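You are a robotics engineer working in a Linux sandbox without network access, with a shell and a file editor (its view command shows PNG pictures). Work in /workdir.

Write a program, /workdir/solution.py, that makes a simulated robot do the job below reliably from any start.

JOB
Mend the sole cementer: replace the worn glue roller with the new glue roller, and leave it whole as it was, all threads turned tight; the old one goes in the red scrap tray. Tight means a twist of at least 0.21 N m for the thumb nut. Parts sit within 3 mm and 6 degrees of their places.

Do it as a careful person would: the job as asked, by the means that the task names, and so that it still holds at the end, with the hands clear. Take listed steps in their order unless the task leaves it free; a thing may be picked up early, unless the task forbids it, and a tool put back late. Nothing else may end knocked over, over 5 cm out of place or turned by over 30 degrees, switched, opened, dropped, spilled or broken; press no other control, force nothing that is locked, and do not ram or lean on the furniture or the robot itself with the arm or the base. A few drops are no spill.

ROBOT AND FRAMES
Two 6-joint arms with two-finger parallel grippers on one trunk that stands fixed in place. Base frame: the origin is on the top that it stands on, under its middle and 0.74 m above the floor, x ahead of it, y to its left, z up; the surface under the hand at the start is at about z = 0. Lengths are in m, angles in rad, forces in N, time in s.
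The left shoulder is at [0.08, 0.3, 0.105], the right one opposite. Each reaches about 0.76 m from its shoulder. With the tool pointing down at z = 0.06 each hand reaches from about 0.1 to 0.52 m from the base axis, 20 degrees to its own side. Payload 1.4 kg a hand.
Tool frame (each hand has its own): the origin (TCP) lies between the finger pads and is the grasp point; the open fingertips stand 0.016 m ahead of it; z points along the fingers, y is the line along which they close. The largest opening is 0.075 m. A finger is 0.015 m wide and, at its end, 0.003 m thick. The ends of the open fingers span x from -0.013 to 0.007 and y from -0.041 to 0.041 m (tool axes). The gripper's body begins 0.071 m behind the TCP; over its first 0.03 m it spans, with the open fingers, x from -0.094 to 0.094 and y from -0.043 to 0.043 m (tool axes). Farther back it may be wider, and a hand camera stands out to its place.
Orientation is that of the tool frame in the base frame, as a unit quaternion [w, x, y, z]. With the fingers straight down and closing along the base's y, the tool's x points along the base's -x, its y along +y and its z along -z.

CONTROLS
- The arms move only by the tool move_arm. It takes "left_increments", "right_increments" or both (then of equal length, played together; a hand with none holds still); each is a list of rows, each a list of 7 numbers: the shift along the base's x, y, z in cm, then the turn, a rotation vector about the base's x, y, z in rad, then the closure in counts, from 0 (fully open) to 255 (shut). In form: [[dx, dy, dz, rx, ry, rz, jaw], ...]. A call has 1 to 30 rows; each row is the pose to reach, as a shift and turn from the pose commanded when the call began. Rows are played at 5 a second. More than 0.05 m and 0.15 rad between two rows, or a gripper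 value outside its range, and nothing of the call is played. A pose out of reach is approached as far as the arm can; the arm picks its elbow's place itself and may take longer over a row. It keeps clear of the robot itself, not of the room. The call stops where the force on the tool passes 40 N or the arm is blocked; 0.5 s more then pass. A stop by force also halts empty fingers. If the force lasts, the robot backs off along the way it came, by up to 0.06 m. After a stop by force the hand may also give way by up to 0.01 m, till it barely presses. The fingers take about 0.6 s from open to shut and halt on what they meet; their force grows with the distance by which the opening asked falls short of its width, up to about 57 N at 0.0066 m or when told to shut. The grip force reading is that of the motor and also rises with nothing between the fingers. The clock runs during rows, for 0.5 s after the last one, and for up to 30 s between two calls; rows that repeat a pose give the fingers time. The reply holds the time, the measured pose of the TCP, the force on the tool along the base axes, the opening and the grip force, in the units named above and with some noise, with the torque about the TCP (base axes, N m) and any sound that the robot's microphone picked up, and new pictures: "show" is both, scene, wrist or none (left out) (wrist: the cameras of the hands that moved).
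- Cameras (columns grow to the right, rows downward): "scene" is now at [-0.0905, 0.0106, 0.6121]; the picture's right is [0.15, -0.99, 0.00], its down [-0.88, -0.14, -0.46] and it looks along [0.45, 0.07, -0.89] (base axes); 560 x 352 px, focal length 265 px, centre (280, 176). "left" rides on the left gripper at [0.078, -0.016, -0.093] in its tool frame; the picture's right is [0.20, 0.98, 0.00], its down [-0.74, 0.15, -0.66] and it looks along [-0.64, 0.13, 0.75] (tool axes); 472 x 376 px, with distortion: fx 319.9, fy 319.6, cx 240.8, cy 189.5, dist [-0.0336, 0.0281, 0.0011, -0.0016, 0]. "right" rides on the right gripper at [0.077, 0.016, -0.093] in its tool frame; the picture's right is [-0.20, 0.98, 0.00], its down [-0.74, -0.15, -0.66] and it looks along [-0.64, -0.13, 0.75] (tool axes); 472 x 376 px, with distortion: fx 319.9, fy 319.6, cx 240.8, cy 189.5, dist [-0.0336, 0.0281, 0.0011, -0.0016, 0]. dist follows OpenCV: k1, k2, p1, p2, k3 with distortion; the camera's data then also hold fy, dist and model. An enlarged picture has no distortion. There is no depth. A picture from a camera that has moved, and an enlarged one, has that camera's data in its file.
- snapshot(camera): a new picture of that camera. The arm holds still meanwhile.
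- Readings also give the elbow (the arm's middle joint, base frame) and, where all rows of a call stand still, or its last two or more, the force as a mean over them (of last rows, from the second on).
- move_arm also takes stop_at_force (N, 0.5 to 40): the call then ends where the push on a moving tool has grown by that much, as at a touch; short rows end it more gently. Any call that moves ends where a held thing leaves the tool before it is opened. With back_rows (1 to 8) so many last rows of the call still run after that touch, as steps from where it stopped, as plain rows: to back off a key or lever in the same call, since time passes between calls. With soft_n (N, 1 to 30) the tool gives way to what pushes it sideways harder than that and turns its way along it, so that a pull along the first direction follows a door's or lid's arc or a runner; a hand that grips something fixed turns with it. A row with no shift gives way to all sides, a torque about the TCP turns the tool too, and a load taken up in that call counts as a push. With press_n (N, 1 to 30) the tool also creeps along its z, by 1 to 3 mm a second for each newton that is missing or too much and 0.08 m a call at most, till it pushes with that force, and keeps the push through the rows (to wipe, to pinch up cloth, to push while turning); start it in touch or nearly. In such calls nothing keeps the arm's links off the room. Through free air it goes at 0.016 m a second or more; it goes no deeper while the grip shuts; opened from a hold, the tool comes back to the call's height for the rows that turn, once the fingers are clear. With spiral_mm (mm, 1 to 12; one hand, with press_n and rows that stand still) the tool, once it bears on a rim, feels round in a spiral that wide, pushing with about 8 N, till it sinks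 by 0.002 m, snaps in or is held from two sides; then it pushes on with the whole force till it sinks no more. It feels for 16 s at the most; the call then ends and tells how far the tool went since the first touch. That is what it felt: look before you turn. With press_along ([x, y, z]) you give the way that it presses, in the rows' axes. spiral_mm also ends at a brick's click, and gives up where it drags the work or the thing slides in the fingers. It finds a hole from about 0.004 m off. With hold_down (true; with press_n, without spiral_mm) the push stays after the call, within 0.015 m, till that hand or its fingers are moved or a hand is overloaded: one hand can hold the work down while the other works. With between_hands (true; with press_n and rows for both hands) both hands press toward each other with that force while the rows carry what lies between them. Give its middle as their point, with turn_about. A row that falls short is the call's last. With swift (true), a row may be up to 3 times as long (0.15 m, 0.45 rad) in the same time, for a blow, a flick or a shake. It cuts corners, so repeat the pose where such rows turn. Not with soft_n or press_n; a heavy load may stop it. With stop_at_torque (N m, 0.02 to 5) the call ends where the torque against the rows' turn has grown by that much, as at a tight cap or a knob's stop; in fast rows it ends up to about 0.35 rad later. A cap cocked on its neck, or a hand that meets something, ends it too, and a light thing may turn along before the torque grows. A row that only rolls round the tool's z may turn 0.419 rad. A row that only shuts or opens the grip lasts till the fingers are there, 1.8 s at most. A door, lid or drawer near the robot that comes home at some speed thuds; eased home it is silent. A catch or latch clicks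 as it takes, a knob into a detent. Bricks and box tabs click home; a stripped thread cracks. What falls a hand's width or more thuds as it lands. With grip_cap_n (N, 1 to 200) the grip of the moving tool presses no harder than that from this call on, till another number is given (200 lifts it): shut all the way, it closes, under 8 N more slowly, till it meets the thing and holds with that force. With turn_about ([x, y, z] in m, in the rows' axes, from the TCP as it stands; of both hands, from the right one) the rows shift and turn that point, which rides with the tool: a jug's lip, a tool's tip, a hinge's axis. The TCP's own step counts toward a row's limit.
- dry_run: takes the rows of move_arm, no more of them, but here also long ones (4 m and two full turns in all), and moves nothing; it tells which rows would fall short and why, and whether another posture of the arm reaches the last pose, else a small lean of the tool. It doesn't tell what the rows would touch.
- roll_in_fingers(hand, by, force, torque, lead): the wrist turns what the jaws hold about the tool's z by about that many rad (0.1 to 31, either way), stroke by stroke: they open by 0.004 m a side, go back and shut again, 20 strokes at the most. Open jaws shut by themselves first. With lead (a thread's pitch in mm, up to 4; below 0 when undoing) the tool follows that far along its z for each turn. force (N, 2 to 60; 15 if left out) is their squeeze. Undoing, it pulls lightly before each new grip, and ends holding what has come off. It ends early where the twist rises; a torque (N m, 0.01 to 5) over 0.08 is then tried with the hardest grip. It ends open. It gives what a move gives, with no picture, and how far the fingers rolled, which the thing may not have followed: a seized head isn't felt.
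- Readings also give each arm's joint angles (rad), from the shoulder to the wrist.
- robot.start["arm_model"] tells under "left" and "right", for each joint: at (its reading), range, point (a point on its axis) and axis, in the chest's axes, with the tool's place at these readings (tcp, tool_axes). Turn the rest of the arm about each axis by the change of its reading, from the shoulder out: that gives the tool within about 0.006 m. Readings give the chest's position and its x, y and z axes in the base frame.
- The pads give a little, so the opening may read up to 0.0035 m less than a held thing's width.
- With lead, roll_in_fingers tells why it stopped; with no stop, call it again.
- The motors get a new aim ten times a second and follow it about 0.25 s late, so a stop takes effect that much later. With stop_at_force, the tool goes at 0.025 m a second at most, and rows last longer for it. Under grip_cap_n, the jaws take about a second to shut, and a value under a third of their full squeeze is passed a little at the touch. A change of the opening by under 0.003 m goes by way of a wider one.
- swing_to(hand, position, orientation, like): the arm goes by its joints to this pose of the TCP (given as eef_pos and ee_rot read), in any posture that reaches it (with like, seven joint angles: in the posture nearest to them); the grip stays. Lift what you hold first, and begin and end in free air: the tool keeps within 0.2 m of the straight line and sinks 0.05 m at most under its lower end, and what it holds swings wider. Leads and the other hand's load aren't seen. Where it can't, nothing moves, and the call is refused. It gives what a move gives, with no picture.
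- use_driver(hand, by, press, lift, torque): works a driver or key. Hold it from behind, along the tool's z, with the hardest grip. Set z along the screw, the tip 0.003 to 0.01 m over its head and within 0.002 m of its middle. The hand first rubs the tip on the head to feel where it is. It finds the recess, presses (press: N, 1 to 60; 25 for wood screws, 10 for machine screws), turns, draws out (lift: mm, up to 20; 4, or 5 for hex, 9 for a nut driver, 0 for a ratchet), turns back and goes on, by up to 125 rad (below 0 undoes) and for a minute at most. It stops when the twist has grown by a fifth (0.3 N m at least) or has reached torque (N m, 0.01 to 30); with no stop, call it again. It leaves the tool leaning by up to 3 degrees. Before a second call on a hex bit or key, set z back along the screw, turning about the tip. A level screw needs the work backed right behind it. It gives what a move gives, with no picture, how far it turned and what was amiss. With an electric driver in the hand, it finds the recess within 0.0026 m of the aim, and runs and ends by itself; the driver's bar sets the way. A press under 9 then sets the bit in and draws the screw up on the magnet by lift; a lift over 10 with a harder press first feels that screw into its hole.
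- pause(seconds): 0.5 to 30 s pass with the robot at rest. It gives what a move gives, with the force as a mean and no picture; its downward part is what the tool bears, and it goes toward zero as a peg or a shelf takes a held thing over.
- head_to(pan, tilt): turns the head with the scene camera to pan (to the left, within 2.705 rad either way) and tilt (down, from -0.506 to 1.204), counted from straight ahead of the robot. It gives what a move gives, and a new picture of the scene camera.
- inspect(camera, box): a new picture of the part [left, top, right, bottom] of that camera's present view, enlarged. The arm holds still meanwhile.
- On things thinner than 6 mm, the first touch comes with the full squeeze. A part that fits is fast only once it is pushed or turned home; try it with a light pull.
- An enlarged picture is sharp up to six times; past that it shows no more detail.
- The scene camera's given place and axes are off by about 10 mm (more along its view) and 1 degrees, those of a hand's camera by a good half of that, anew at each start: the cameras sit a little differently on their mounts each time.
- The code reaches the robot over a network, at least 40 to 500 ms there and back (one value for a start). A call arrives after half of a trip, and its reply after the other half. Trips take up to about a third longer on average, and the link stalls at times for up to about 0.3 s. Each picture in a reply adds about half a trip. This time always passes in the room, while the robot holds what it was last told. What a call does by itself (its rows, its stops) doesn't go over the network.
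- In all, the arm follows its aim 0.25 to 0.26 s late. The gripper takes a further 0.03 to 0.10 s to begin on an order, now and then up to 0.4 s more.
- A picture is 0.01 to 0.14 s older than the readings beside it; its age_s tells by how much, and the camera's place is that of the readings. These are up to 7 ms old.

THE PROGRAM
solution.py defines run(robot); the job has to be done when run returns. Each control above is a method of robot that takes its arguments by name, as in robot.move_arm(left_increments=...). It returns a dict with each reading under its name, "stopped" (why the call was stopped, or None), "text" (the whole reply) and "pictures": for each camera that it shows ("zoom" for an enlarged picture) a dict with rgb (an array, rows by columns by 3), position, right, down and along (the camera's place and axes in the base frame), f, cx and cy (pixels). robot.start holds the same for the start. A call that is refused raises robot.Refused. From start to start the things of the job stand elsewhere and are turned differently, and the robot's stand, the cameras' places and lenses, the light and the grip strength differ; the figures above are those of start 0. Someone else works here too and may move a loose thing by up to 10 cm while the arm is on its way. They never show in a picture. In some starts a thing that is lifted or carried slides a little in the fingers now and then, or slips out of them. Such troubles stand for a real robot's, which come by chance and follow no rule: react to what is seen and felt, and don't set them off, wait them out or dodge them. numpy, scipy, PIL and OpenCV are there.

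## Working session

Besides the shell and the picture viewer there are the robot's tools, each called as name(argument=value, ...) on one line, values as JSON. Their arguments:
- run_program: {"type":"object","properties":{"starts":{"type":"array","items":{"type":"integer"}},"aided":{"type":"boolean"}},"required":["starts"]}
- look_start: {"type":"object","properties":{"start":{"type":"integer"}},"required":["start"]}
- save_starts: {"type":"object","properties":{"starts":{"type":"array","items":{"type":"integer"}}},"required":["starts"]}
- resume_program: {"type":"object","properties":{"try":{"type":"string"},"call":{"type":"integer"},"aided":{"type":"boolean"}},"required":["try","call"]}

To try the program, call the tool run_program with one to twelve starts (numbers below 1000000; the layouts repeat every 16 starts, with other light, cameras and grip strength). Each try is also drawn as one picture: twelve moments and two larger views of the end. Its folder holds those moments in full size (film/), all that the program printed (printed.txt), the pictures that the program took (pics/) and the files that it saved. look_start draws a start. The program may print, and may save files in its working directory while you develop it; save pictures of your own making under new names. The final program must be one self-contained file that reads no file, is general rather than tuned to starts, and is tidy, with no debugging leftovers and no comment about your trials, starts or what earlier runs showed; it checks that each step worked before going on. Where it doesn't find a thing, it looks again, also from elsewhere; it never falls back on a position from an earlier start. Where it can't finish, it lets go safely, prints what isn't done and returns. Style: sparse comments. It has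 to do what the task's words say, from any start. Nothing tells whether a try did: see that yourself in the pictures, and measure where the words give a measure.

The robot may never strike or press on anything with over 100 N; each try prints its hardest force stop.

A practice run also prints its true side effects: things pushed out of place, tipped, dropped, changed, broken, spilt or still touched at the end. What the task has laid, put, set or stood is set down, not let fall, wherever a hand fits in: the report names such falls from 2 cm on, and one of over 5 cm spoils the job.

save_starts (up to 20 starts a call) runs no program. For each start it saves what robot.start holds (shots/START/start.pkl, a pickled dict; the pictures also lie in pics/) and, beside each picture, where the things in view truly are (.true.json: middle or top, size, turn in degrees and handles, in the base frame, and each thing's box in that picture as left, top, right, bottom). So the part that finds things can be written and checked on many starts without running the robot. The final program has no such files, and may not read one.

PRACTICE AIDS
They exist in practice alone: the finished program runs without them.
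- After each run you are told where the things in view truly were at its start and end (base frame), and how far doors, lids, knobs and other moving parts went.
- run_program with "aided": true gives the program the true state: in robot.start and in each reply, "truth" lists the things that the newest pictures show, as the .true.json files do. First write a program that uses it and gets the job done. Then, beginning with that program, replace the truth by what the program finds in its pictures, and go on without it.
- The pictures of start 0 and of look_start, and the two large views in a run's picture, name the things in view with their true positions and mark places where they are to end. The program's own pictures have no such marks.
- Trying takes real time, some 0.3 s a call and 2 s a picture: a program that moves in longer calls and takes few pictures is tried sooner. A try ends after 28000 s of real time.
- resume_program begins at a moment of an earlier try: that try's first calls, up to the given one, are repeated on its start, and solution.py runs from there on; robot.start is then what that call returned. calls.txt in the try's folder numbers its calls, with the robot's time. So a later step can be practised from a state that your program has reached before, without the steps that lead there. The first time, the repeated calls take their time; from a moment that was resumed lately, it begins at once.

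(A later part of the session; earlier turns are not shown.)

```bash
cd /workdir && ls && wc -l src/*.py && cat src/a_geom.py src/b_model.py
```

```text
__pycache__
base0.py
build.sh
dev.py
devfoot.py
exp.py
kin.py
mont.py
pics
runs
shots
show.py
solution.py
src
start0
t1.py
t2.py
t3.py
t4.py
t5.py
t6.py
t7.py
tmp
  181 src/a_geom.py
   45 src/b_model.py
  211 src/c_vision.py
  180 src/d_arm.py
  174 src/e_world.py
  791 total
"""Replace the glue roller of the sole cementer.

Solid models of the machine and its parts are fitted to the edges in the
pictures. That gives where the parts are, how they sit in the fingers and how
far the arms' readings are off.
"""
import cv2
import numpy as np
from scipy.linalg import block_diag
from scipy.spatial.transform import Rotation

MM = 1e-3
DEG = np.pi / 180
X, Y, Z = np.eye(3)
GAMMA = 2.2
RNG = np.random.default_rng(0)


class Trouble(Exception):
    """A step did not work out."""


# ---------------------------------------------------------------- poses

def turn(vector):
    return Rotation.from_rotvec(vector).as_matrix()


def rotvec(matrix):
    return Rotation.from_matrix(matrix).as_rotvec()


def pose(position=(0, 0, 0), rotation=np.eye(3)):
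    T = np.eye(4)
    T[:3, :3], T[:3, 3] = rotation, position
    return T


def inv(T):
    return pose(-T[:3, :3].T @ T[:3, 3], T[:3, :3].T)


def apply(T, points):
    return np.asarray(points) @ T[:3, :3].T + T[:3, 3]


def shifted(T, shift):
    return pose(T[:3, 3] + shift, T[:3, :3])


def nudged(T, step):
    """T shifted and turned about its own origin, along the outer axes."""
    return pose(T[:3, 3] + step[:3], turn(step[3:]) @ T[:3, :3])


def gap(A, B):
    """The step that nudges B to A."""
    return np.r_[A[:3, 3] - B[:3, 3], rotvec(A[:3, :3] @ B[:3, :3].T)]


def norm(v):
    return np.linalg.norm(v, axis=-1)


def unit(v):
    return v / (norm(v)[..., None] + 1e-12)


def spread(mm, degrees):
    return np.r_[np.ones(3) * mm * MM, np.ones(3) * degrees * DEG]


def yaw_of(T):
    return np.arctan2(T[1, 0] - T[0, 1], T[0, 0] + T[1, 1])


# ---------------------------------------------------------------- solids

class Box:
    """A box given by its spans in mm."""

    def __init__(self, colour, x, y, z, bevel=0.0, traced=True):
        spans = np.sort([x, y, z]) * MM
        self.colour, self.bevel, self.traced = colour, bevel * MM, traced
        self.centre, self.half = spans.mean(1), np.ptp(spans, axis=1) / 2

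    def hit(self, eye, rays):
        rays = np.where(abs(rays) < 1e-9, 1e-9, rays)
        middle, reach = (self.centre - eye) / rays, abs((self.half - 0.3 * self.bevel) / rays)
        near, far = (middle - reach).max(1), (middle + reach).min(1)
        normals = -np.eye(3)[(middle - reach).argmax(1)] * np.sign(rays)
        return np.where((near < far) & (near > 0), near, np.inf), normals

    def edges(self, eye, pitch):
        """Yield points, tangents and outward directions of the edges that face the eye."""
        for axis in range(3):
            along, a, b = np.roll(np.eye(3), -axis, axis=0)
            for m, n in ((a, b), (a, -b), (-a, b), (-a, -b)):
                middle = self.centre + (m + n) * self.half
                facing = int((eye - middle) @ m > 0) + int((eye - middle) @ n > 0)
                if facing == 0 or (facing == 2 and self.bevel):
                    continue
                out = unit(np.cross(along, eye - middle))
                out = out if out @ (m + n) > 0 else -out
                middle = middle + self.bevel * (out - m - n)
                yield middle + np.outer(stations(self.half[axis] - self.bevel, pitch), along), along, out

    def corners(self):
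        return self.centre + self.half * [(i, j, k) for i in (-1, 1) for j in (-1, 1) for k in (-1, 1)]


class Rod:
    """A cylinder along one axis, in mm: its span on that axis and its place on the other two."""

    def __init__(self, colour, axis, span, radius, at=(0, 0), traced=True):
        self.colour, self.radius, self.traced = colour, radius * MM, traced
        self.along, self.a, self.b = np.roll(np.eye(3), -axis, axis=0)
        self.centre = np.insert(np.array(at, float), axis, np.mean(span)) * MM
        self.half = np.ptp(span) / 2 * MM

    def hit(self, eye, rays):
        eye = eye - self.centre
        height, climb = eye @ self.along, rays @ self.along
        flat_eye, flat = eye - height * self.along, rays - np.outer(climb, self.along)
        climb = np.where(abs(climb) < 1e-9, 1e-9, climb)
        a, b = (flat ** 2).sum(1) + 1e-12, flat @ flat_eye
        square = b * b - a * (flat_eye @ flat_eye - self.radius ** 2)
        root = np.sqrt(np.maximum(square, 0))
        side, cap = (-b - root) / a, -height / climb - abs(self.half / climb)
        near, far = np.maximum(side, cap), np.minimum((-b + root) / a, cap + 2 * abs(self.half / climb))
        normals = np.where((side > cap)[:, None], unit(flat_eye + flat * side[:, None]),
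                           -np.outer(np.sign(climb), self.along))
        return np.where((square > 0) & (near < far) & (near > 0), near, np.inf), normals

    def ring(self, count):
        angles = np.arange(count) * 2 * np.pi / count
        return np.outer(np.cos(angles), self.a) + np.outer(np.sin(angles), self.b)

    def edges(self, eye, pitch):
        radial = self.ring(max(10, int(2 * np.pi * self.radius / pitch)))
        for cap in (self.along, -self.along):
            points = self.centre + cap * self.half + radial * self.radius
            seen = ((eye - points) @ cap > 0) | (((eye - points) * radial).sum(1) > 0)
            yield points[seen], np.cross(self.along, radial[seen]), radial[seen] + cap
        flat = (eye - self.centre) * (1 - self.along)
        if norm(flat) > self.radius and self.half > pitch / 2:
            cos = self.radius / norm(flat)
            for sin in np.sqrt(1 - cos * cos) * np.array([1, -1]):
                out = cos * unit(flat) + sin * np.cross(self.along, unit(flat))
                line = np.outer(stations(self.half, pitch), self.along)
                yield self.centre + out * self.radius + line, self.along, out

    def corners(self):
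        rim = self.centre + self.ring(16) * self.radius
        return np.r_[rim + self.along * self.half, rim - self.along * self.half]


class Outline:
    """A bare silhouette in mm, which hides nothing."""

    traced = True

    def __init__(self, colour, points):
        self.colour, self.points = colour, np.array(points) * MM
        self.centre = (self.points[0] + self.points[-1] + self.points[len(points) // 2]) / 3

    def hit(self, eye, rays):
        return np.full(len(rays), np.inf), rays

    def edges(self, eye, pitch):
        first = self.points[0]
        sense = np.sign(np.cross(self.points[1] - first, eye - first) @ (first - self.centre))
        for a, b in zip(self.points, self.points[1:]):
            line = np.outer(stations(norm(b - a) / 2, pitch / 2), unit(b - a))
            yield (a + b) / 2 + line, unit(b - a), sense * unit(np.cross(b - a, eye - a))


def stations(half, pitch):
    count = max(1, int(2 * half / pitch))
    return ((np.arange(count) + 0.5) / count * 2 - 1) * half


# ---------------------------------------------------------------- the things, in mm

COLOURS = dict(wood=(140, 98, 58), green=(62, 112, 82), plate=(190, 187, 182), black=(38, 37, 36),
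               steel=(135, 130, 125), brass=(130, 85, 12), blue=(58, 92, 118), orange=(225, 95, 28),
               worn=(105, 78, 40), beech=(165, 120, 70), red=(180, 28, 22))
SIDES = (1, -1)

# The machine's origin is on the table under the rollers' middle; y runs along them to the motor.
FRAME = [Box("green", (-60, 135), (-105, 145), (0, 12), bevel=2.5),
         Box("plate", (-57, -39), (-50, 50), (12, 12.3)),
         Box("blue", (15.5, 56), (89, 136), (12, 58.7), bevel=3),
         Rod("blue", 0, (56, 111), 20, (113.3, 36.3)),
         Box("steel", (-34, 34), (-58, 58), (12, 25), bevel=3, traced=False),
         *[Rod("steel", 2, (12, 14.5), 4.6, (x, y)) for x in (-48.8, 124) for y in (-93.7, 133.8)],
         *[Box("green", (i * 11.7, i * 36), (j * 60, j * 72), (12, 118)) for i in SIDES for j in SIDES],
         *[Box("green", (-11.7, 11.7), (j * 60, j * 72), (12, 44)) for j in SIDES],
         *[Rod("steel", 2, (118, 138), 3, (24 * j, 66 * j)) for j in SIDES]]
PLATE = [Box("plate", (-36, 36), (-82, 82), (-14, -6)), Box("black", (-7, 7), (-25, 25), (-8, 14), bevel=3)]
NUT = [Rod("black", 2, (-3, 7.5), 14.8), Rod("black", 2, (-7.5, -3), 8, traced=False)]
BLOCK = [Box("brass", (-1.5, 1.5), (18.5, 31), (-30, 30)),
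         Box("brass", (-1.5, 1.5), (-6, 18.5), (-30, -20)),
         Box("brass", (-26, 26), (-31, -25), (-30, -14)),
         Box("brass", (-18, 18), (-11, -6), (-30, -14), traced=False),
         Box("brass", (-11, 11), (-25, -11), (-30, -10), traced=False)]
PRESSURE_ROLLER = [Rod("steel", 1, (-50, 50), 16, traced=False), Rod("steel", 1, (-79, 79), 11, traced=False)]
TRAY = [Box("red", (-52, 52), (-107, 107), (0, 4), traced=False),
        *[Box("red", (i * 52, i * 55), (-110, 110), (0, 35), bevel=1) for i in SIDES],
        *[Box("red", (-55, 55), (j * 107, j * 110), (0, 35), bevel=1) for j in SIDES]]


def glue_roller(colour):
    return [Rod(colour, 1, (-50, 50), 22), Rod("steel", 1, (-59, 59), 11), Rod("steel", 1, (-75, 75), 7.5),
            Rod("brass", 1, (75, 83), 10.5)]


# A finger's silhouette as the hand camera sees it, in tool axes with y from the pad outward.
FINGER = np.array([(-52.8, 2.0, -37), (-34.3, 1.0, -15), (-20.8, 0.2, 1), (-12.4, -0.1, 9), (-5.5, -0.4, 15),
                   (5.6, -0.7, 14.7), (5.6, 1.0, 14.7), (6.5, 2.0, 13), (5.0, 4.7, 5), (5.0, 6.3, -5),
                   (5.4, 7.8, -13), (5.2, 11.4, -21), (5.2, 17.2, -35)])


def fingers(width, points=FINGER):
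    return [(points + [0, width / 2 / MM, 0]) * [1, side, 1] for side in SIDES]
```

```bash
cd /workdir && cat src/c_vision.py
```

```text
# ---------------------------------------------------------------- pictures

def tint(rgb):
    """Brightness and two hue channels, nearly independent of the exposure in their differences."""
    rgb = np.asarray(rgb, np.float32) + 12
    total = rgb.sum(-1)
    r, g, b = np.moveaxis(rgb, -1, 0) / total
    return np.stack([0.3 * np.log(total), 1.8 * (r - g), 0.8 * (r + g - 2 * b)], -1)


class View:
    """An undistorted picture with the pose of its camera."""

    def __init__(self, picture):
        self.f = picture["f"]
        self.centre = np.array([picture["cx"], picture["cy"]]) - 0.5
        rgb = np.ascontiguousarray(picture["rgb"], np.uint8)
        self.size = np.array(rgb.shape[1::-1])
        if picture.get("dist") is not None:
            lens, plain = (np.array([[self.f, 0, self.centre[0]], [0, fy, self.centre[1]], [0, 0, 1]])
                           for fy in (picture["fy"], self.f))
            maps = cv2.initUndistortRectifyMap(lens, np.array(picture["dist"], float), None, plain,
                                               rgb.shape[1::-1], cv2.CV_32FC1)
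            rgb = cv2.remap(rgb, *maps, cv2.INTER_CUBIC, borderMode=cv2.BORDER_REPLICATE)
        self.rgb = 255 * cv2.GaussianBlur((rgb.astype(np.float32) / 255) ** GAMMA, (0, 0), 0.7) ** (1 / GAMMA)
        self.tint = tint(cv2.GaussianBlur(self.rgb, (0, 0), 0.7))
        axes = np.column_stack([picture[k] for k in ("right", "down", "along")])
        self.read = pose(picture["position"], turn(rotvec(axes)))
        self.T = self.read
        self.hidden = np.zeros(rgb.shape[:2], np.uint8)

    @property
    def eye(self):
        return self.T[:3, 3]

    def project(self, points):
        local = apply(inv(self.T), points)
        return local[..., :2] / np.maximum(local[..., 2:], 0.01) * self.f + self.centre

    def rays(self, pixels):
        flat = (np.atleast_2d(pixels) - self.centre) / self.f
        return unit(np.c_[flat, np.ones(len(flat))]) @ self.T[:3, :3].T

    def on_plane(self, pixels, height):
        rays = self.rays(pixels)
        return self.eye + rays * ((height - self.eye[2]) / np.minimum(rays[:, 2:], -1e-3))

    def shows(self, pixels):
        inside = ((pixels > 4) & (pixels < self.size - 5)).all(-1)
        return inside & (self.lookup(self.hidden, pixels) == 0)

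    def lookup(self, image, pixels):
        index = np.clip(np.rint(pixels), 0, self.size - 1).astype(int)
        return image[index[..., 1], index[..., 0]]

    def hide(self, points):
        outline = cv2.convexHull(np.clip(self.project(points), -2e4, 2e4).astype(np.int32))
        cv2.fillConvexPoly(self.hidden, outline, 1)


def cast(view, pixels, bodies):
    """Depth, normal, tint and solid number of what each pixel should show."""
    rays = view.rays(pixels)
    depth = np.full(len(rays), 9.0)
    normals = np.tile(Z, (len(rays), 1))
    tints = np.tile(tint(COLOURS["wood"]), (len(rays), 1))
    which = np.full(len(rays), -1)
    solids = [(solid, T) for shape, T in bodies for solid in shape]
    for number, (solid, T) in enumerate(solids):
        near, normal = solid.hit((view.eye - T[:3, 3]) @ T[:3, :3], rays @ T[:3, :3])
        front = near < depth
        if front.any():
            depth[front], normals[front] = near[front], normal[front] @ T[:3, :3].T
            tints[front], which[front] = tint(COLOURS[solid.colour]), number
    return depth, normals, tints, which


class Trace:
    """The edges of some bodies that a view should show, with the step in tint expected across each."""

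    def __init__(self, view, bodies, others=(), pitch=6):
        self.view = view
        rows = [np.zeros((0, 10))]
        solids = [(solid, T) for shape, T in bodies for solid in shape]
        for number, (solid, T) in enumerate(solids):
            if solid.traced:
                R = T[:3, :3]
                eye = (view.eye - T[:3, 3]) @ R
                for points, along, out in solid.edges(eye, pitch * norm(eye - solid.centre) / view.f):
                    ones = np.ones((len(points), 1))
                    rows.append(np.hstack([apply(T, points), ones * along @ R.T, ones * out @ R.T, ones * number]))
        rows = np.vstack(rows)
        rows = rows[view.shows(view.project(rows[:, :3]))]
        points, number = rows[:, :3], rows[:, 9].astype(int)
        pixels = view.project(points)
        across = unit(view.project(points + 1e-4 * rows[:, 3:6]) - pixels)[:, ::-1] * [1, -1]
        outward = ((view.project(points + 1e-4 * rows[:, 6:9]) - pixels) * across).sum(1)
        across *= np.where(outward < 0, -1, 1)[:, None]
        sides = cast(view, np.r_[pixels - 1.5 * across, pixels + 1.5 * across], [*bodies, *others])
        depth, normals, tints, which = (np.array(np.split(values, 2)) for values in sides)
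        distance = norm(points - view.eye)
        slack = 0.002 + 8 * distance / view.f
        step = tints[1] - tint([COLOURS[solid.colour] for solid, _ in solids])[number]
        bare = np.array([isinstance(solid, Outline) for solid, _ in solids])[number]
        flush = (norm(step) < 0.01) & ((normals[0] * normals[1]).sum(1) > 0.9)
        keep = (bare | (which[0] == number)) & (depth > distance - slack).all(0) & ~flush
        self.points, self.pixels, self.across = points[keep], pixels[keep], across[keep]
        self.step, self.solid = unit(step[keep]).astype(np.float32), number[keep]
        self.weight = np.clip(0.4 + 2 * norm(step[keep]), 0, 1)

    def flow(self, frame):
        """How the pixels move when the bodies shift along and turn about the axes of a frame."""
        R, local = frame[:3, :3], apply(inv(frame), self.points)
        moves = [R @ axis for axis in np.eye(3)] + [np.cross(axis, local) @ R.T for axis in np.eye(3)]
        return np.stack([self.view.project(self.points + 1e-5 * move) - self.pixels for move in moves], -1) / 1e-5

    @staticmethod
    def response(change, step):
        return np.maximum((change * step).sum(-1), 0.4 * norm(change))

    def scores(self, frame, motions, reach):
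        some = RNG.permutation(len(self.points))[:260]
        pixels = self.pixels[some] + np.moveaxis(self.flow(frame)[some] @ motions.T, -1, 0)
        outer, inner = (self.view.lookup(self.view.tint, pixels + side * reach * self.across[some]) for side in (1, -1))
        strength = self.response(outer - inner, self.step[some])
        return (strength / (strength + 0.12)) @ self.weight[some]

    def measure(self, reach):
        """Offset in pixels of the nearest fitting edge in the picture, and how clear it is."""
        if not len(self.points):
            return np.zeros(0), np.zeros(0)
        offsets = np.arange(-reach - 3, reach + 4)
        line = self.pixels[:, None] + offsets[:, None] * self.across[:, None]
        along = self.across[:, None, ::-1] * [1, -1]
        profile = sum(cv2.remap(self.view.rgb, (line + k * along).astype(np.float32), None, cv2.INTER_LINEAR,
                                borderMode=cv2.BORDER_REPLICATE) for k in (-1.5, 0, 1.5)) / 3
        light = 255 * (profile / 255) ** GAMMA
        slope = norm(light[:, 2:] - light[:, :-2])
        tints = tint(profile)
        strength = self.response(tints[:, 4:] - tints[:, :-4], self.step[:, None])
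        before, here, after = slope[:, :-2], slope[:, 1:-1], slope[:, 2:]
        exact = offsets[2:-2] + np.clip(0.5 * (after - before) / (2 * here - before - after + 1e-6), -0.5, 0.5)
        clear = strength ** 2 / (strength ** 2 + 0.05 ** 2) * ((here >= before) & (here > after))
        best = (clear * np.sqrt(strength) * np.exp(-(exact / reach) ** 2)).argmax(1)
        rows = np.arange(len(best))
        return exact[rows, best], clear[rows, best]


class Fit:
    """The rigid motion of some bodies that lays their edges on those in the views.

    doubt (spreads or a covariance) tells how far they may shift along and turn about the axes of frame.
    """

    def __init__(self, views, bodies, frame, doubt, others=(), search=True):
        self.views, self.bodies, self.frame, self.others = views, bodies, frame, others
        self.prior = np.linalg.inv(doubt if doubt.ndim == 2 else np.diag(doubt ** 2))
        starts = self.search() if search else [np.zeros(6)]
        results = [self.refine(start) for start in starts]
        _, self.match, self.step, self.covariance, self.count = max(results, key=lambda result: result[0])
        self.motion = self.motion_of(self.step)

    def motion_of(self, step):
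        return self.frame @ pose(step[:3], turn(step[3:])) @ inv(self.frame)

    def traces(self, step):
        bodies = [(shape, self.motion_of(step) @ T) for shape, T in self.bodies]
        return [Trace(view, bodies, self.others) for view in self.views], self.frame @ pose(step[:3])

    def search(self):
        """A few distinct good guesses, from random tries at ever finer scales."""
        elite = np.zeros((1, 6))
        for stage, reach in enumerate((8, 5, 3, 2)):
            traces, frame = self.traces(elite[0])
            traces = [trace for trace in traces if len(trace.points)]
            if not traces:
                return elite[:1]
            flow = np.vstack([np.einsum("ni,nik->nk", trace.across, trace.flow(frame)) for trace in traces])
            metric = flow.T @ flow / len(flow)
            scatter = np.linalg.inv(self.prior + (stage > 0) * 5 * metric / reach ** 2)
            tries = RNG.standard_normal((1000 if stage else 2500, 6)) @ np.linalg.cholesky(scatter).T
            tries = np.r_[elite, tries + elite[RNG.integers(len(elite), size=len(tries))]]
            score = sum(trace.scores(frame, tries - elite[0], reach) for trace in traces)
            score = score / score.max() - 0.004 * (tries @ self.prior * tries).sum(1)
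            elite = tries[np.argsort(-score)[:25]]
        starts = []
        for step in [*elite, np.zeros(6)]:
            apart = all((step - other) @ metric @ (step - other) > 9 for other in starts)
            if apart and (len(starts) < 2 or not step.any()):
                starts.append(step)
        return starts

    def refine(self, step):
        prior = self.prior
        for reach in (8, 5, 3, 3):
            traces, frame = self.traces(step)
            flow = np.vstack([np.einsum("ni,nik->nk", trace.across, trace.flow(frame)) for trace in traces])
            offset, clear = np.hstack([trace.measure(reach) for trace in traces])
            weight = np.hstack([trace.weight for trace in traces])
            change = np.zeros(6)
            for width in np.geomspace(reach * 0.7, reach * 0.3, 6):
                trust = weight * clear / (1 + ((offset - flow @ change) / width) ** 2) ** 2
                information = flow.T @ (flow * trust[:, None]) / 4 + prior
                change = np.linalg.solve(information, flow.T @ (trust * offset) / 4 - prior @ step)
            step = step + change
        found = weight @ (clear * (abs(offset - flow @ change) < 1.5))
        match = found / (weight.sum() + 3)
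        merit = found / (weight.sum() + 20) - 0.004 * step @ prior @ step
        return merit, match, step, np.linalg.inv(information), found
```

```bash
cd /workdir && cat src/d_arm.py
```

```text
# ---------------------------------------------------------------- arms

class Link:
    """The robot's controls, with the newest readings."""

    def __init__(self, robot):
        self.robot = robot
        self.readings = dict(robot.start)

    def call(self, name, **arguments):
        try:
            reply = getattr(self.robot, name)(**arguments)
        except self.robot.Refused as refusal:
            raise Trouble(f"{name} was refused: {refusal}") from refusal
        self.readings.update(reply)
        return reply


def hand_down(heading, lean):
    """Tool axes with the camera facing along heading and the fingers leaning that way too."""
    return turn(Z * heading) @ turn(-Y * lean) @ np.diag([-1.0, 1.0, -1.0])


class Arm:
    """One arm, driven in world poses by way of what its camera has shown about its readings."""

    STICTION = np.array([0.25, 0.6, 0.55, 0.4, 0.3, 0.3]) * DEG
    OPEN = 0.075

    def __init__(self, link, name):
        self.link, self.name, self.side = link, name, 1 if name == "left" else -1
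        model = link.readings["arm_model"][name]
        used = norm(np.array(model["axis"])) > 0.5
        self.axes, self.points, self.zero, self.limits = (np.array(model[key], float)[used]
                                                          for key in ("axis", "point", "at", "range"))
        self.chest = pose(link.readings["chest position"])
        self.shoulder = apply(self.chest, self.points[0])
        self.flange = pose(model["tcp"], turn(rotvec(np.array(model["tool_axes"]).T)))
        self.q = self.solve(self.read_pose(), self.zero)
        self.lead = np.zeros(6)
        self.play = np.zeros(6)
        self.travel = np.zeros(6)
        self.opening = self.OPEN
        self.sightings = []
        self.mount = None
        self.load = None

    def reading(self, key):
        return np.array(self.link.readings[f"{self.name}_{key}"], float)

    def read_pose(self):
        return pose(self.reading("eef_pos"), Rotation.from_quat(np.roll(self.reading("ee_rot"), -1)).as_matrix())

    @property
    def width(self):
        return float(self.reading("width"))

    @property
    def T(self):
        return nudged(self.forward(self.q)[0], self.error(self.q))

    def forward(self, q):
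        T, axes, points = self.chest, [], []
        for axis, point, R in zip(unit(self.axes), self.points, turn(unit(self.axes) * (q - self.zero)[:, None])):
            axes.append(T[:3, :3] @ axis)
            points.append(apply(T, point))
            T = T @ pose(point - R @ point, R)
        T = T @ self.flange
        return T, np.c_[np.cross(axes, T[:3, 3] - points), axes].T

    def solve(self, T, q):
        for _ in range(30):
            here, J = self.forward(q)
            step = np.linalg.solve(J.T @ J + 1e-5 * np.eye(6), J.T @ gap(T, here))
            q = q + step / max(1, 2 * abs(step).max())
            if abs(step).max() < 1e-4:
                break
        return q

    def joints_for(self, T, q=None):
        q = self.solve(T, self.q if q is None else q)
        return self.solve(nudged(T, -self.error(q)), q)

    def reaches(self, T, margin=0.04):
        q = self.joints_for(T, self.zero)
        inside = (q > self.limits[:, 0] + margin) & (q < self.limits[:, 1] - margin)
        return inside.all() and norm(gap(T, nudged(self.forward(q)[0], self.error(q)))) < 0.01

    # The error of the readings is a Gaussian process: fixed offsets of the joints, the base and the
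    # camera, a part that drifts with posture, the gears' play, and a part that any motion renews.

    def state(self, q):
        T, J = self.forward(q)
        base = np.c_[np.r_[X, 0, 0, 0] * 0.01, np.r_[Y, 0, 0, 0] * 0.01, np.r_[Z, 0, 0, 0] * 0.001]
        tool = np.kron(np.eye(2), T[:3, :3]) * spread(0.7, 0.4)
        fixed = np.c_[J * 2.2 * DEG, J * self.play * 0.2 * DEG, base, tool]
        return q, self.travel + abs(q - self.q), J, fixed

    @staticmethod
    def kernel(these, those):
        (qa, ta, Ja, Fa), (qb, tb, Jb, Fb) = (map(np.array, zip(*states)) for states in (these, those))
        drift = (0.35 * DEG) ** 2 * np.exp(-0.5 * (((qa[:, None] - qb) * [1, 4, 3, 3, 2, 0.7]) ** 2).sum(-1))
        fresh = (0.15 * DEG) ** 2 * np.exp(-abs(ta[:, None] - tb) / (3 * DEG))
        blocks = np.einsum("aij,abj,bkj->aibk", Ja, drift[..., None] + fresh, Jb)
        return blocks.reshape(6 * len(qa), -1) + np.vstack(Fa) @ np.vstack(Fb).T

    def error(self, q):
        if not self.sightings:
            return np.zeros(6)
        return self.kernel([self.state(q)], self.states) @ self.weights

    def doubt(self):
        now = [self.state(self.q)]
        if not self.sightings:
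            return self.kernel(now, now)
        cross = self.kernel(now, self.states)
        return self.kernel(now, now) - cross @ self.inverse @ cross.T

    def learn(self, T, covariance):
        noise = covariance + np.diag(spread(0.15, 0.06) ** 2)
        self.sightings.append((self.state(self.q), gap(T, self.forward(self.q)[0]), noise))
        del self.sightings[8:-40]
        self.states, errors, noises = zip(*self.sightings)
        self.inverse = np.linalg.inv(self.kernel(self.states, self.states) + block_diag(*noises))
        self.weights = self.inverse @ np.concatenate(errors)

    def follow(self, path, opening=None, touch=False, **options):
        """Play world poses as rows. Each joint is led by as much as its friction holds it back."""
        if opening is not None:
            self.opening = opening
        jaw = float(np.clip(255 * (1 - self.opening / self.OPEN), 0, 255))
        aim = self.forward(self.q + self.lead)[0]
        q, lead, steps = self.q, self.lead, [np.zeros(6)]
        for T in path:
            if T is not None:
                goal = self.joints_for(T, q)
                q, lead = goal, np.clip(lead + 4 * (goal - q), -self.STICTION, self.STICTION)
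            before, after = nudged(aim, steps[-1]), self.forward(q + lead)[0]
            steps += [gap(T, aim) for T in between(before, after, 0.048, 0.145)]
        rows = [[*map(float, step * [100, 100, 100, 1, 1, 1]), jaw] for step in steps[1:]]
        reply = self.link.call("move_arm", **{f"{self.name}_increments": rows}, **options)
        self.update(None if reply["stopped"] or "out of reach" in reply["text"] else q + lead, touch)
        return reply

    def update(self, aim=None, touch=False):
        q = self.solve(self.read_pose(), self.q if aim is None else aim)
        self.travel = self.travel + abs(q - self.q)
        self.play = np.clip(self.play + (q - self.q) / (0.25 * DEG), -1, 1)
        self.q = q
        self.lead = np.zeros(6) if aim is None else aim - q
        if not touch:
            self.lead = np.clip(self.lead, -self.STICTION, self.STICTION)

    def move(self, *goals, pace=0.03, **options):
        path = [self.T]
        for goal in goals:
            path += between(path[-1], goal, pace, 0.12)
        for first in range(1, len(path), 24):
            reply = self.follow(path[first:first + 24], **options)
            if reply["stopped"]:
                break
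        return reply

    def settle(self, goal, points=((0, 0, 0),), within=0.6 * MM, tries=6, touch=False):
        """Creep until these points of the tool are at their places."""
        for _ in range(tries):
            if norm((apply(goal, points) - apply(self.T, points)) * [1, 1, 0.6]).max() < within:
                break
            self.follow([goal], touch=touch)

    def grip(self, opening, force=200, touch=True):
        return self.follow([None] * 2, opening, touch, grip_cap_n=force)


def between(A, B, pace, swing):
    step = gap(B, A)
    count = int(max(norm(step[:3]) / pace, norm(step[3:]) / swing)) + 1
    return [nudged(A, step * k / count) for k in range(1, count + 1)]
```

```bash
cd /workdir && cat src/e_world.py; cat build.sh devfoot.py; cat exp*.py | head -150
```

```text
# ---------------------------------------------------------------- the bench

class Part:
    """A thing on the bench. seat is its pose in the machine's frame, held its pose in a tool's."""

    def __init__(self, name, shape, seat=None):
        self.name, self.shape, self.seat = name, shape, seat
        self.T = self.held = None
        self.corners = np.vstack([solid.corners() for solid in shape])

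    def resting(self, T, floor=0.0):
        return shifted(T, Z * (floor - apply(T, self.corners)[:, 2].min()))


def colour_mask(view, colour):
    r, g, b = np.moveaxis(view.rgb + 5, -1, 0)
    grey = (r < 1.4 * b) & (g < 1.12 * r) & (b < 1.3 * r)
    level = np.median(r)
    return dict(green=(g > 1.25 * r) & (g > 1.1 * b), red=(r > 2.4 * g) & (g < 1.5 * b),
                orange=(r > 1.85 * g) & (g > 1.7 * b), brass=(g > 2.6 * b) & (r < 2.2 * g),
                black=grey & (r < 0.6 * level), plate=grey & (r > 0.8 * level), steel=grey,
                worn=(g > 2 * b) & (r < 1.35 * g))[colour].astype(np.uint8)


class Bench:
    """What is known of the things on the bench, and the ways to look at them."""

    def __init__(self, robot):
        self.link = Link(robot)
        self.left, self.right = self.arms = [Arm(self.link, name) for name in ("left", "right")]
        self.frame = Part("sole cementer", FRAME)
        self.nuts = [Part("thumb nut", NUT, pose((0.024 * j, 0.066 * j, 0.1335))) for j in SIDES]
        self.plate = Part("bridge plate", PLATE, pose((0, 0, 0.132)))
        self.pressure = Part("pressure roller", PRESSURE_ROLLER, pose((0, 0, 0.098)))
        self.blocks = [Part("gap block", BLOCK, pose((0, 0.084 * j, 0.094), np.diag([j, j, 1]))) for j in SIDES]
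        self.worn = Part("worn glue roller", glue_roller("worn"), pose((0, 0, 0.052)))
        self.new = Part("new glue roller", glue_roller("orange"), self.worn.seat)
        self.tray = Part("scrap tray", TRAY)
        self.stack = [self.worn, *self.blocks, self.pressure, self.plate, *self.nuts]
        self.parts = [self.frame, *self.stack, self.new, self.tray]
        self.head_error = np.eye(4)

    def bodies(self, without=()):
        for arm in self.arms:
            if arm.load:
                arm.load.T = arm.T @ arm.load.held
        return [(part.shape, part.T) for part in self.parts if part.T is not None and part not in without]

    def home(self, part):
        return self.frame.T @ part.seat

    def machine(self):
        """The frame and the parts that sit in it."""
        return [self.frame] + [part for part in self.parts if part.seat is not None and part.T is not None
                               and np.allclose(part.T, self.home(part))]

    def overview(self, view=None):
        view = view or View(self.link.call("snapshot", camera="scene")["pictures"]["scene"])
        view.T = view.read @ self.head_error
        self.wide = view
        return view

    def face(self, point):
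        way = point - self.wide.eye
        pan, tilt = np.arctan2(way[1], way[0]), min(np.arctan2(-way[2], norm(way[:2])), 1.2)
        return self.overview(View(self.link.call("head_to", pan=float(pan), tilt=float(tilt))["pictures"]["scene"]))

    def enlarge(self, camera, wide, points, margin=1.15):
        pixels = wide.project(points)
        half = wide.size / 2 * np.clip((np.ptp(pixels, axis=0) * margin / wide.size).max(), 1 / 6, 1)
        middle = np.clip((pixels.min(0) + pixels.max(0)) / 2, half, wide.size - half)
        box = [int(round(edge)) for edge in (*(middle - half), *(middle + half))]
        view = View(self.link.call("inspect", camera=camera, box=box)["pictures"]["zoom"])
        view.T = view.read @ inv(wide.read) @ wide.T
        return view

    def closeup(self, points, margin=1.15):
        return self.enlarge("scene", self.wide, points, margin)

    def find(self, view, bodies, colour, others=(), near=None):
        """Search a view for bodies that lie about the origin; give the best match and their pose."""
        corners = np.vstack([apply(T, solid.corners()) for shape, T in bodies for solid in shape[:1]][:1])
        mask = cv2.morphologyEx(colour_mask(view, colour) & (1 - view.hidden), cv2.MORPH_CLOSE, np.ones((5, 5)))
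        _, _, stats, centres = cv2.connectedComponentsWithStats(mask)
        spots = view.on_plane(centres, corners[:, 2].mean())
        full = np.prod(np.ptp(corners, axis=0)[:2]) * (view.f / norm(spots - view.eye)) ** 2
        odd = abs(np.log((stats[:, 4] + 1) / full))
        likely = (odd < 2.5) & (abs(spots[:, 0] - 0.27) < 0.3) & (abs(spots[:, 1]) < 0.65)
        if near is not None:
            likely &= norm((spots - near)[:, :2]) < 0.2
        guesses = []
        span = 0.3 * np.ptp(corners, axis=0).max()
        shifts = np.array([(x, y, 0, 0, 0, 0) for x in stations(span, span / 11) for y in stations(span, span / 11)])
        for spot in spots[likely][np.argsort(odd[likely])[:5]]:
            for yaw in np.arange(0, 360, 10) * DEG:
                T = pose((spot - turn(Z * yaw) @ corners.mean(0)) * [1, 1, 0], turn(Z * yaw))
                trace = Trace(view, [(shape, T @ lie) for shape, lie in bodies], others)
                if len(trace.points) > 5:
                    scores = trace.scores(np.eye(4), shifts, 2) / (min(len(trace.points), 260) + 10)
                    guesses.append((scores.max(), nudged(T, shifts[scores.argmax()])))
        results = [(0, None)]
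        for _, T in sorted(guesses, key=lambda guess: -guess[0])[:4]:
            fit = Fit([view], [(shape, T @ lie) for shape, lie in bodies], T, spread([6, 6, 5], [1, 1, 5]), others)
            results.append((fit.match, fit.motion @ T))
        return max(results, key=lambda result: result[0])

    def survey(self, part, bodies, colour):
        """Find a thing with the head camera, turning the head if need be."""
        for point in (None, (0.25, 0, 0), (0.25, 0.3, 0), (0.25, -0.3, 0)):
            view = self.overview() if point is None else self.face(np.array(point))
            match, T = self.find(view, bodies, colour, self.bodies([part]))
            note("survey", part.name, match, T, view, [(shape, T @ lie) for shape, lie in bodies] if T is not None else None)
            if match > 0.4:
                return T
        raise Trouble(f"the {part.name} is nowhere to be seen")

    def locate_machine(self):
        """Find the machine and make its foot the world's level."""
        whole = [(FRAME, np.eye(4))] + [(part.shape, part.seat) for part in self.stack]
        T = self.survey(self.frame, whole, "green")
        self.face(apply(T, (0.03, 0, 0.03)) * [1, 0.5, 1])
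        view = self.closeup(apply(T, self.frame.corners))
        fit = Fit([view], [(shape, T @ seat) for shape, seat in whole], T, spread(8, 1.5))
        if fit.match < 0.45:
            raise Trouble("the sole cementer does not look as expected")
        T = fit.motion @ T
        self.frame.T = pose(view.on_plane(view.project(T[:3, 3]), 0)[0], turn(Z * yaw_of(T)))
        self.head_error = inv(view.read) @ self.frame.T @ inv(T) @ view.T
        self.overview(self.wide)
        for part in self.stack:
            part.T = self.home(part)
        note("machine", "", fit.match, self.frame.T)

    def hand_view(self, arm, reply=None):
        reply = reply or self.link.call("snapshot", camera=arm.name)
        return self.masked(arm, View(reply["pictures"][arm.name]))

    @staticmethod
    def masked(arm, view):
        view.T = arm.mount
        root = np.array([(-75, 2, -62), (6, 0, -62), (6, 45, -62), (6, 0, -13), (6, 8, -13), (-33, 0, -13)])
        for points in fingers(arm.width, FINGER[1:11]) + fingers(arm.width, root):
            view.hide(points * MM)
        view.hide([(x, y, -0.064) for x in (-0.1, 0) for y in (-0.1, 0.1)])
        view.hidden = cv2.dilate(view.hidden, np.ones((9, 9)))
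        view.T = arm.T @ arm.mount
        return view

    def calibrate_mount(self, arm):
        """Tell from the fingers' silhouettes how the camera sits on the hand."""
        views = [View(self.link.call("snapshot", camera=arm.name)["pictures"][arm.name])]
        views[0].T = stated = inv(arm.read_pose()) @ views[0].read
        shape = [Outline("black", points) for points in fingers(arm.width)]
        fit = Fit(views, [(shape, np.eye(4))], stated, spread([3.5, 3.5, 7], 0.4))
        arm.mount = inv(fit.motion) @ stated
        note("mount", arm.name, fit.match, fit.motion)
        return fit.match > 0.65

    def sight(self, arm, reply=None):
        """Take a picture with the hand camera and correct the arm's pose by the machine in it."""
        view = self.hand_view(arm, reply)
        machine = self.machine()
        bodies, others, T = [(part.shape, part.T) for part in machine], self.bodies(machine), arm.T
        view.match = 0
        for width in (1.3, 2, 3):
            fit = Fit([view], bodies, pose(T[:3, 3]), width ** 2 * (arm.doubt() + np.diag(spread(1, 0.3) ** 2)), others)
            if fit.match > 0.5 and fit.count > 40:
                arm.learn(inv(fit.motion) @ T, fit.covariance)
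                view.T, view.match = inv(fit.motion) @ view.T, fit.match
                break
        note("sight", f"{arm.name} n={fit.count:.0f} w={width} sd={np.sqrt(np.diag(fit.covariance))[:3].max()/MM:.1f}", fit.match, pose(-fit.step[:3], turn(-fit.step[3:])), view, bodies, others)
        return view

#!/bin/bash
cd /workdir; cat src/*.py $1 devfoot.py > solution.py; python3 -m py_compile solution.py

# ---- dev
import pickle, re, time, traceback, copy
np.set_printoptions(precision=1, suppress=True, linewidth=200)
LOG = []; NOTES = []; LINES = []; TRUTH = {}
def say(*a):
    LINES.append(f"[{len(LOG)}] " + " ".join(str(x) for x in a))
def mmdeg(s): return np.r_[s[:3] / MM, s[3:] / DEG]
def note(kind, name, match, T=None, view=None, bodies=None, others=()):
    say(f"#{len(NOTES)}" if view is not None and bodies else "", kind, name, "%.2f" % match, mmdeg(gap(T, np.eye(4))) if T is not None else "")
    if view is not None and bodies:
        pack = lambda bs: [([(type(s).__name__, s.__dict__) for s in sh], T) for sh, T in bs]
        NOTES.append(dict(kind=kind, name=name, match=match, call=view.call, cam=view.cam, T=view.T.copy(), hidden=cv2.imencode('.png', view.hidden)[1], bodies=pack(bodies), others=pack(others)))
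_vi = View.__init__
def _vinit(self, p):
    _vi(self, p); self.call, self.cam = p.get('call'), p.get('cam')
View.__init__ = _vinit
def truth(name):
    return [(np.round(np.array(t['centre']) * 1e3).astype(int).tolist(), t['yaw'], t['tilt']) for t in TRUTH.get('last', []) if t['name'] == name and 'centre' in t]
class Spy:
    def __init__(s, r): s.r = r; s.start = r.start; s.Refused = r.Refused
    def __getattr__(s, name):
        def f(**k):
            r = getattr(s.r, name)(**k)
            for c, p in r.get('pictures', {}).items(): p['call'], p['cam'] = len(LOG), c
            q = dict(r); q['pictures'] = {c: {**p, 'rgb': cv2.imencode('.jpg', np.ascontiguousarray(p['rgb'][..., ::-1]), [1, 97, cv2.IMWRITE_JPEG_SAMPLING_FACTOR, cv2.IMWRITE_JPEG_SAMPLING_FACTOR_444])[1]} for c, p in r.get('pictures', {}).items()}
            LOG.append((name, k, q))
            if r.get('truth') and r.get('pictures'): TRUTH['last'] = r['truth']
            ex = [l for l in r['text'].split('\n') if not re.match(r'(left_|right_|chest|time|head|left joints allow|right joints allow|taken|[\d.]+ times|.*mean over)', l)]
            if ex or r['stopped']: say('   >>', name, r['stopped'], ex)
            return r
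        return f
_run = globals().get('trial') or run
def run(robot):
    t0 = time.time(); c0 = time.process_time()
    try: _run(Spy(robot))
    except Exception: say(traceback.format_exc()); print('CRASH')
    finally:
        say('real %.0f cpu %.0f' % (time.time() - t0, time.process_time() - c0))
        open('log.txt', 'w').write('\n'.join(LINES) + '\n')
        pickle.dump(dict(start={k: v for k, v in robot.start.items() if k != 'pictures'}, log=LOG, notes=NOTES), open('log.pkl', 'wb'))
def trial(robot):
    b=Bench(robot); b.locate_machine(); M=b.frame.T
    for a in b.arms: b.calibrate_mount(a)
    a=b.left
    def H(p,h,l): return M@pose(np.array(p)*MM,hand_down(h*DEG,l*DEG))
    a.move(H((100,220,200),-20,15),H((0,100,205),-90,20)); b.sight(a)
    for g in (H((-35,70,195),-30,12),H((45,95,190),-120,18)): a.move(g); b.sight(a)
    nut=b.nuts[0]; N=b.home(nut)
    def G(h,z): 
        R=hand_down(h*DEG,6*DEG); return pose(N[:3,3]+Z*(z+1.0)*MM-R@[0,0,.011],R)
    def err(g): return mmdeg(gap(a.T,g))
    a.move(G(-90,22),opening=.042); b.sight(a)
    z=0; h0,h1=-130,40
    a.move(G(h0,16)); b.sight(a)
    for k in range(5):
        a.move(G(h0,z)); say('e0',err(G(h0,z))); n=len(LOG); a.settle(G(h0,z),[(0,0,.011)]); say('e1',len(LOG)-n,err(G(h0,z)))
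        if k==0: b.sight(a)
        a.grip(0,20); say('gripped',a.width,a.reading('gripper_force'),err(G(h0,z)))
        for h in ((h0+10,h0+25,h0+90,h1) if k<2 else (h1,)):
            a.move(G(h,z),touch=True); say('turned',h,a.width,err(G(h,z)),a.reading('contact_force'),a.reading('ft_torque')*100)
        b.sight(a); say(truth('thumb nut'))
        a.grip(.04); z+=0.5
    r=b.link.call('roll_in_fingers',hand='left',by=-12,lead=-1.0); a.update(); say(err(G(h1,z)),a.width); b.sight(a); say(truth('thumb nut'))
    r=b.link.call('roll_in_fingers',hand='left',by=-12,lead=-1.0); a.update(); say(err(G(h1,z)),a.width); b.sight(a); say(truth('thumb nut'))
```

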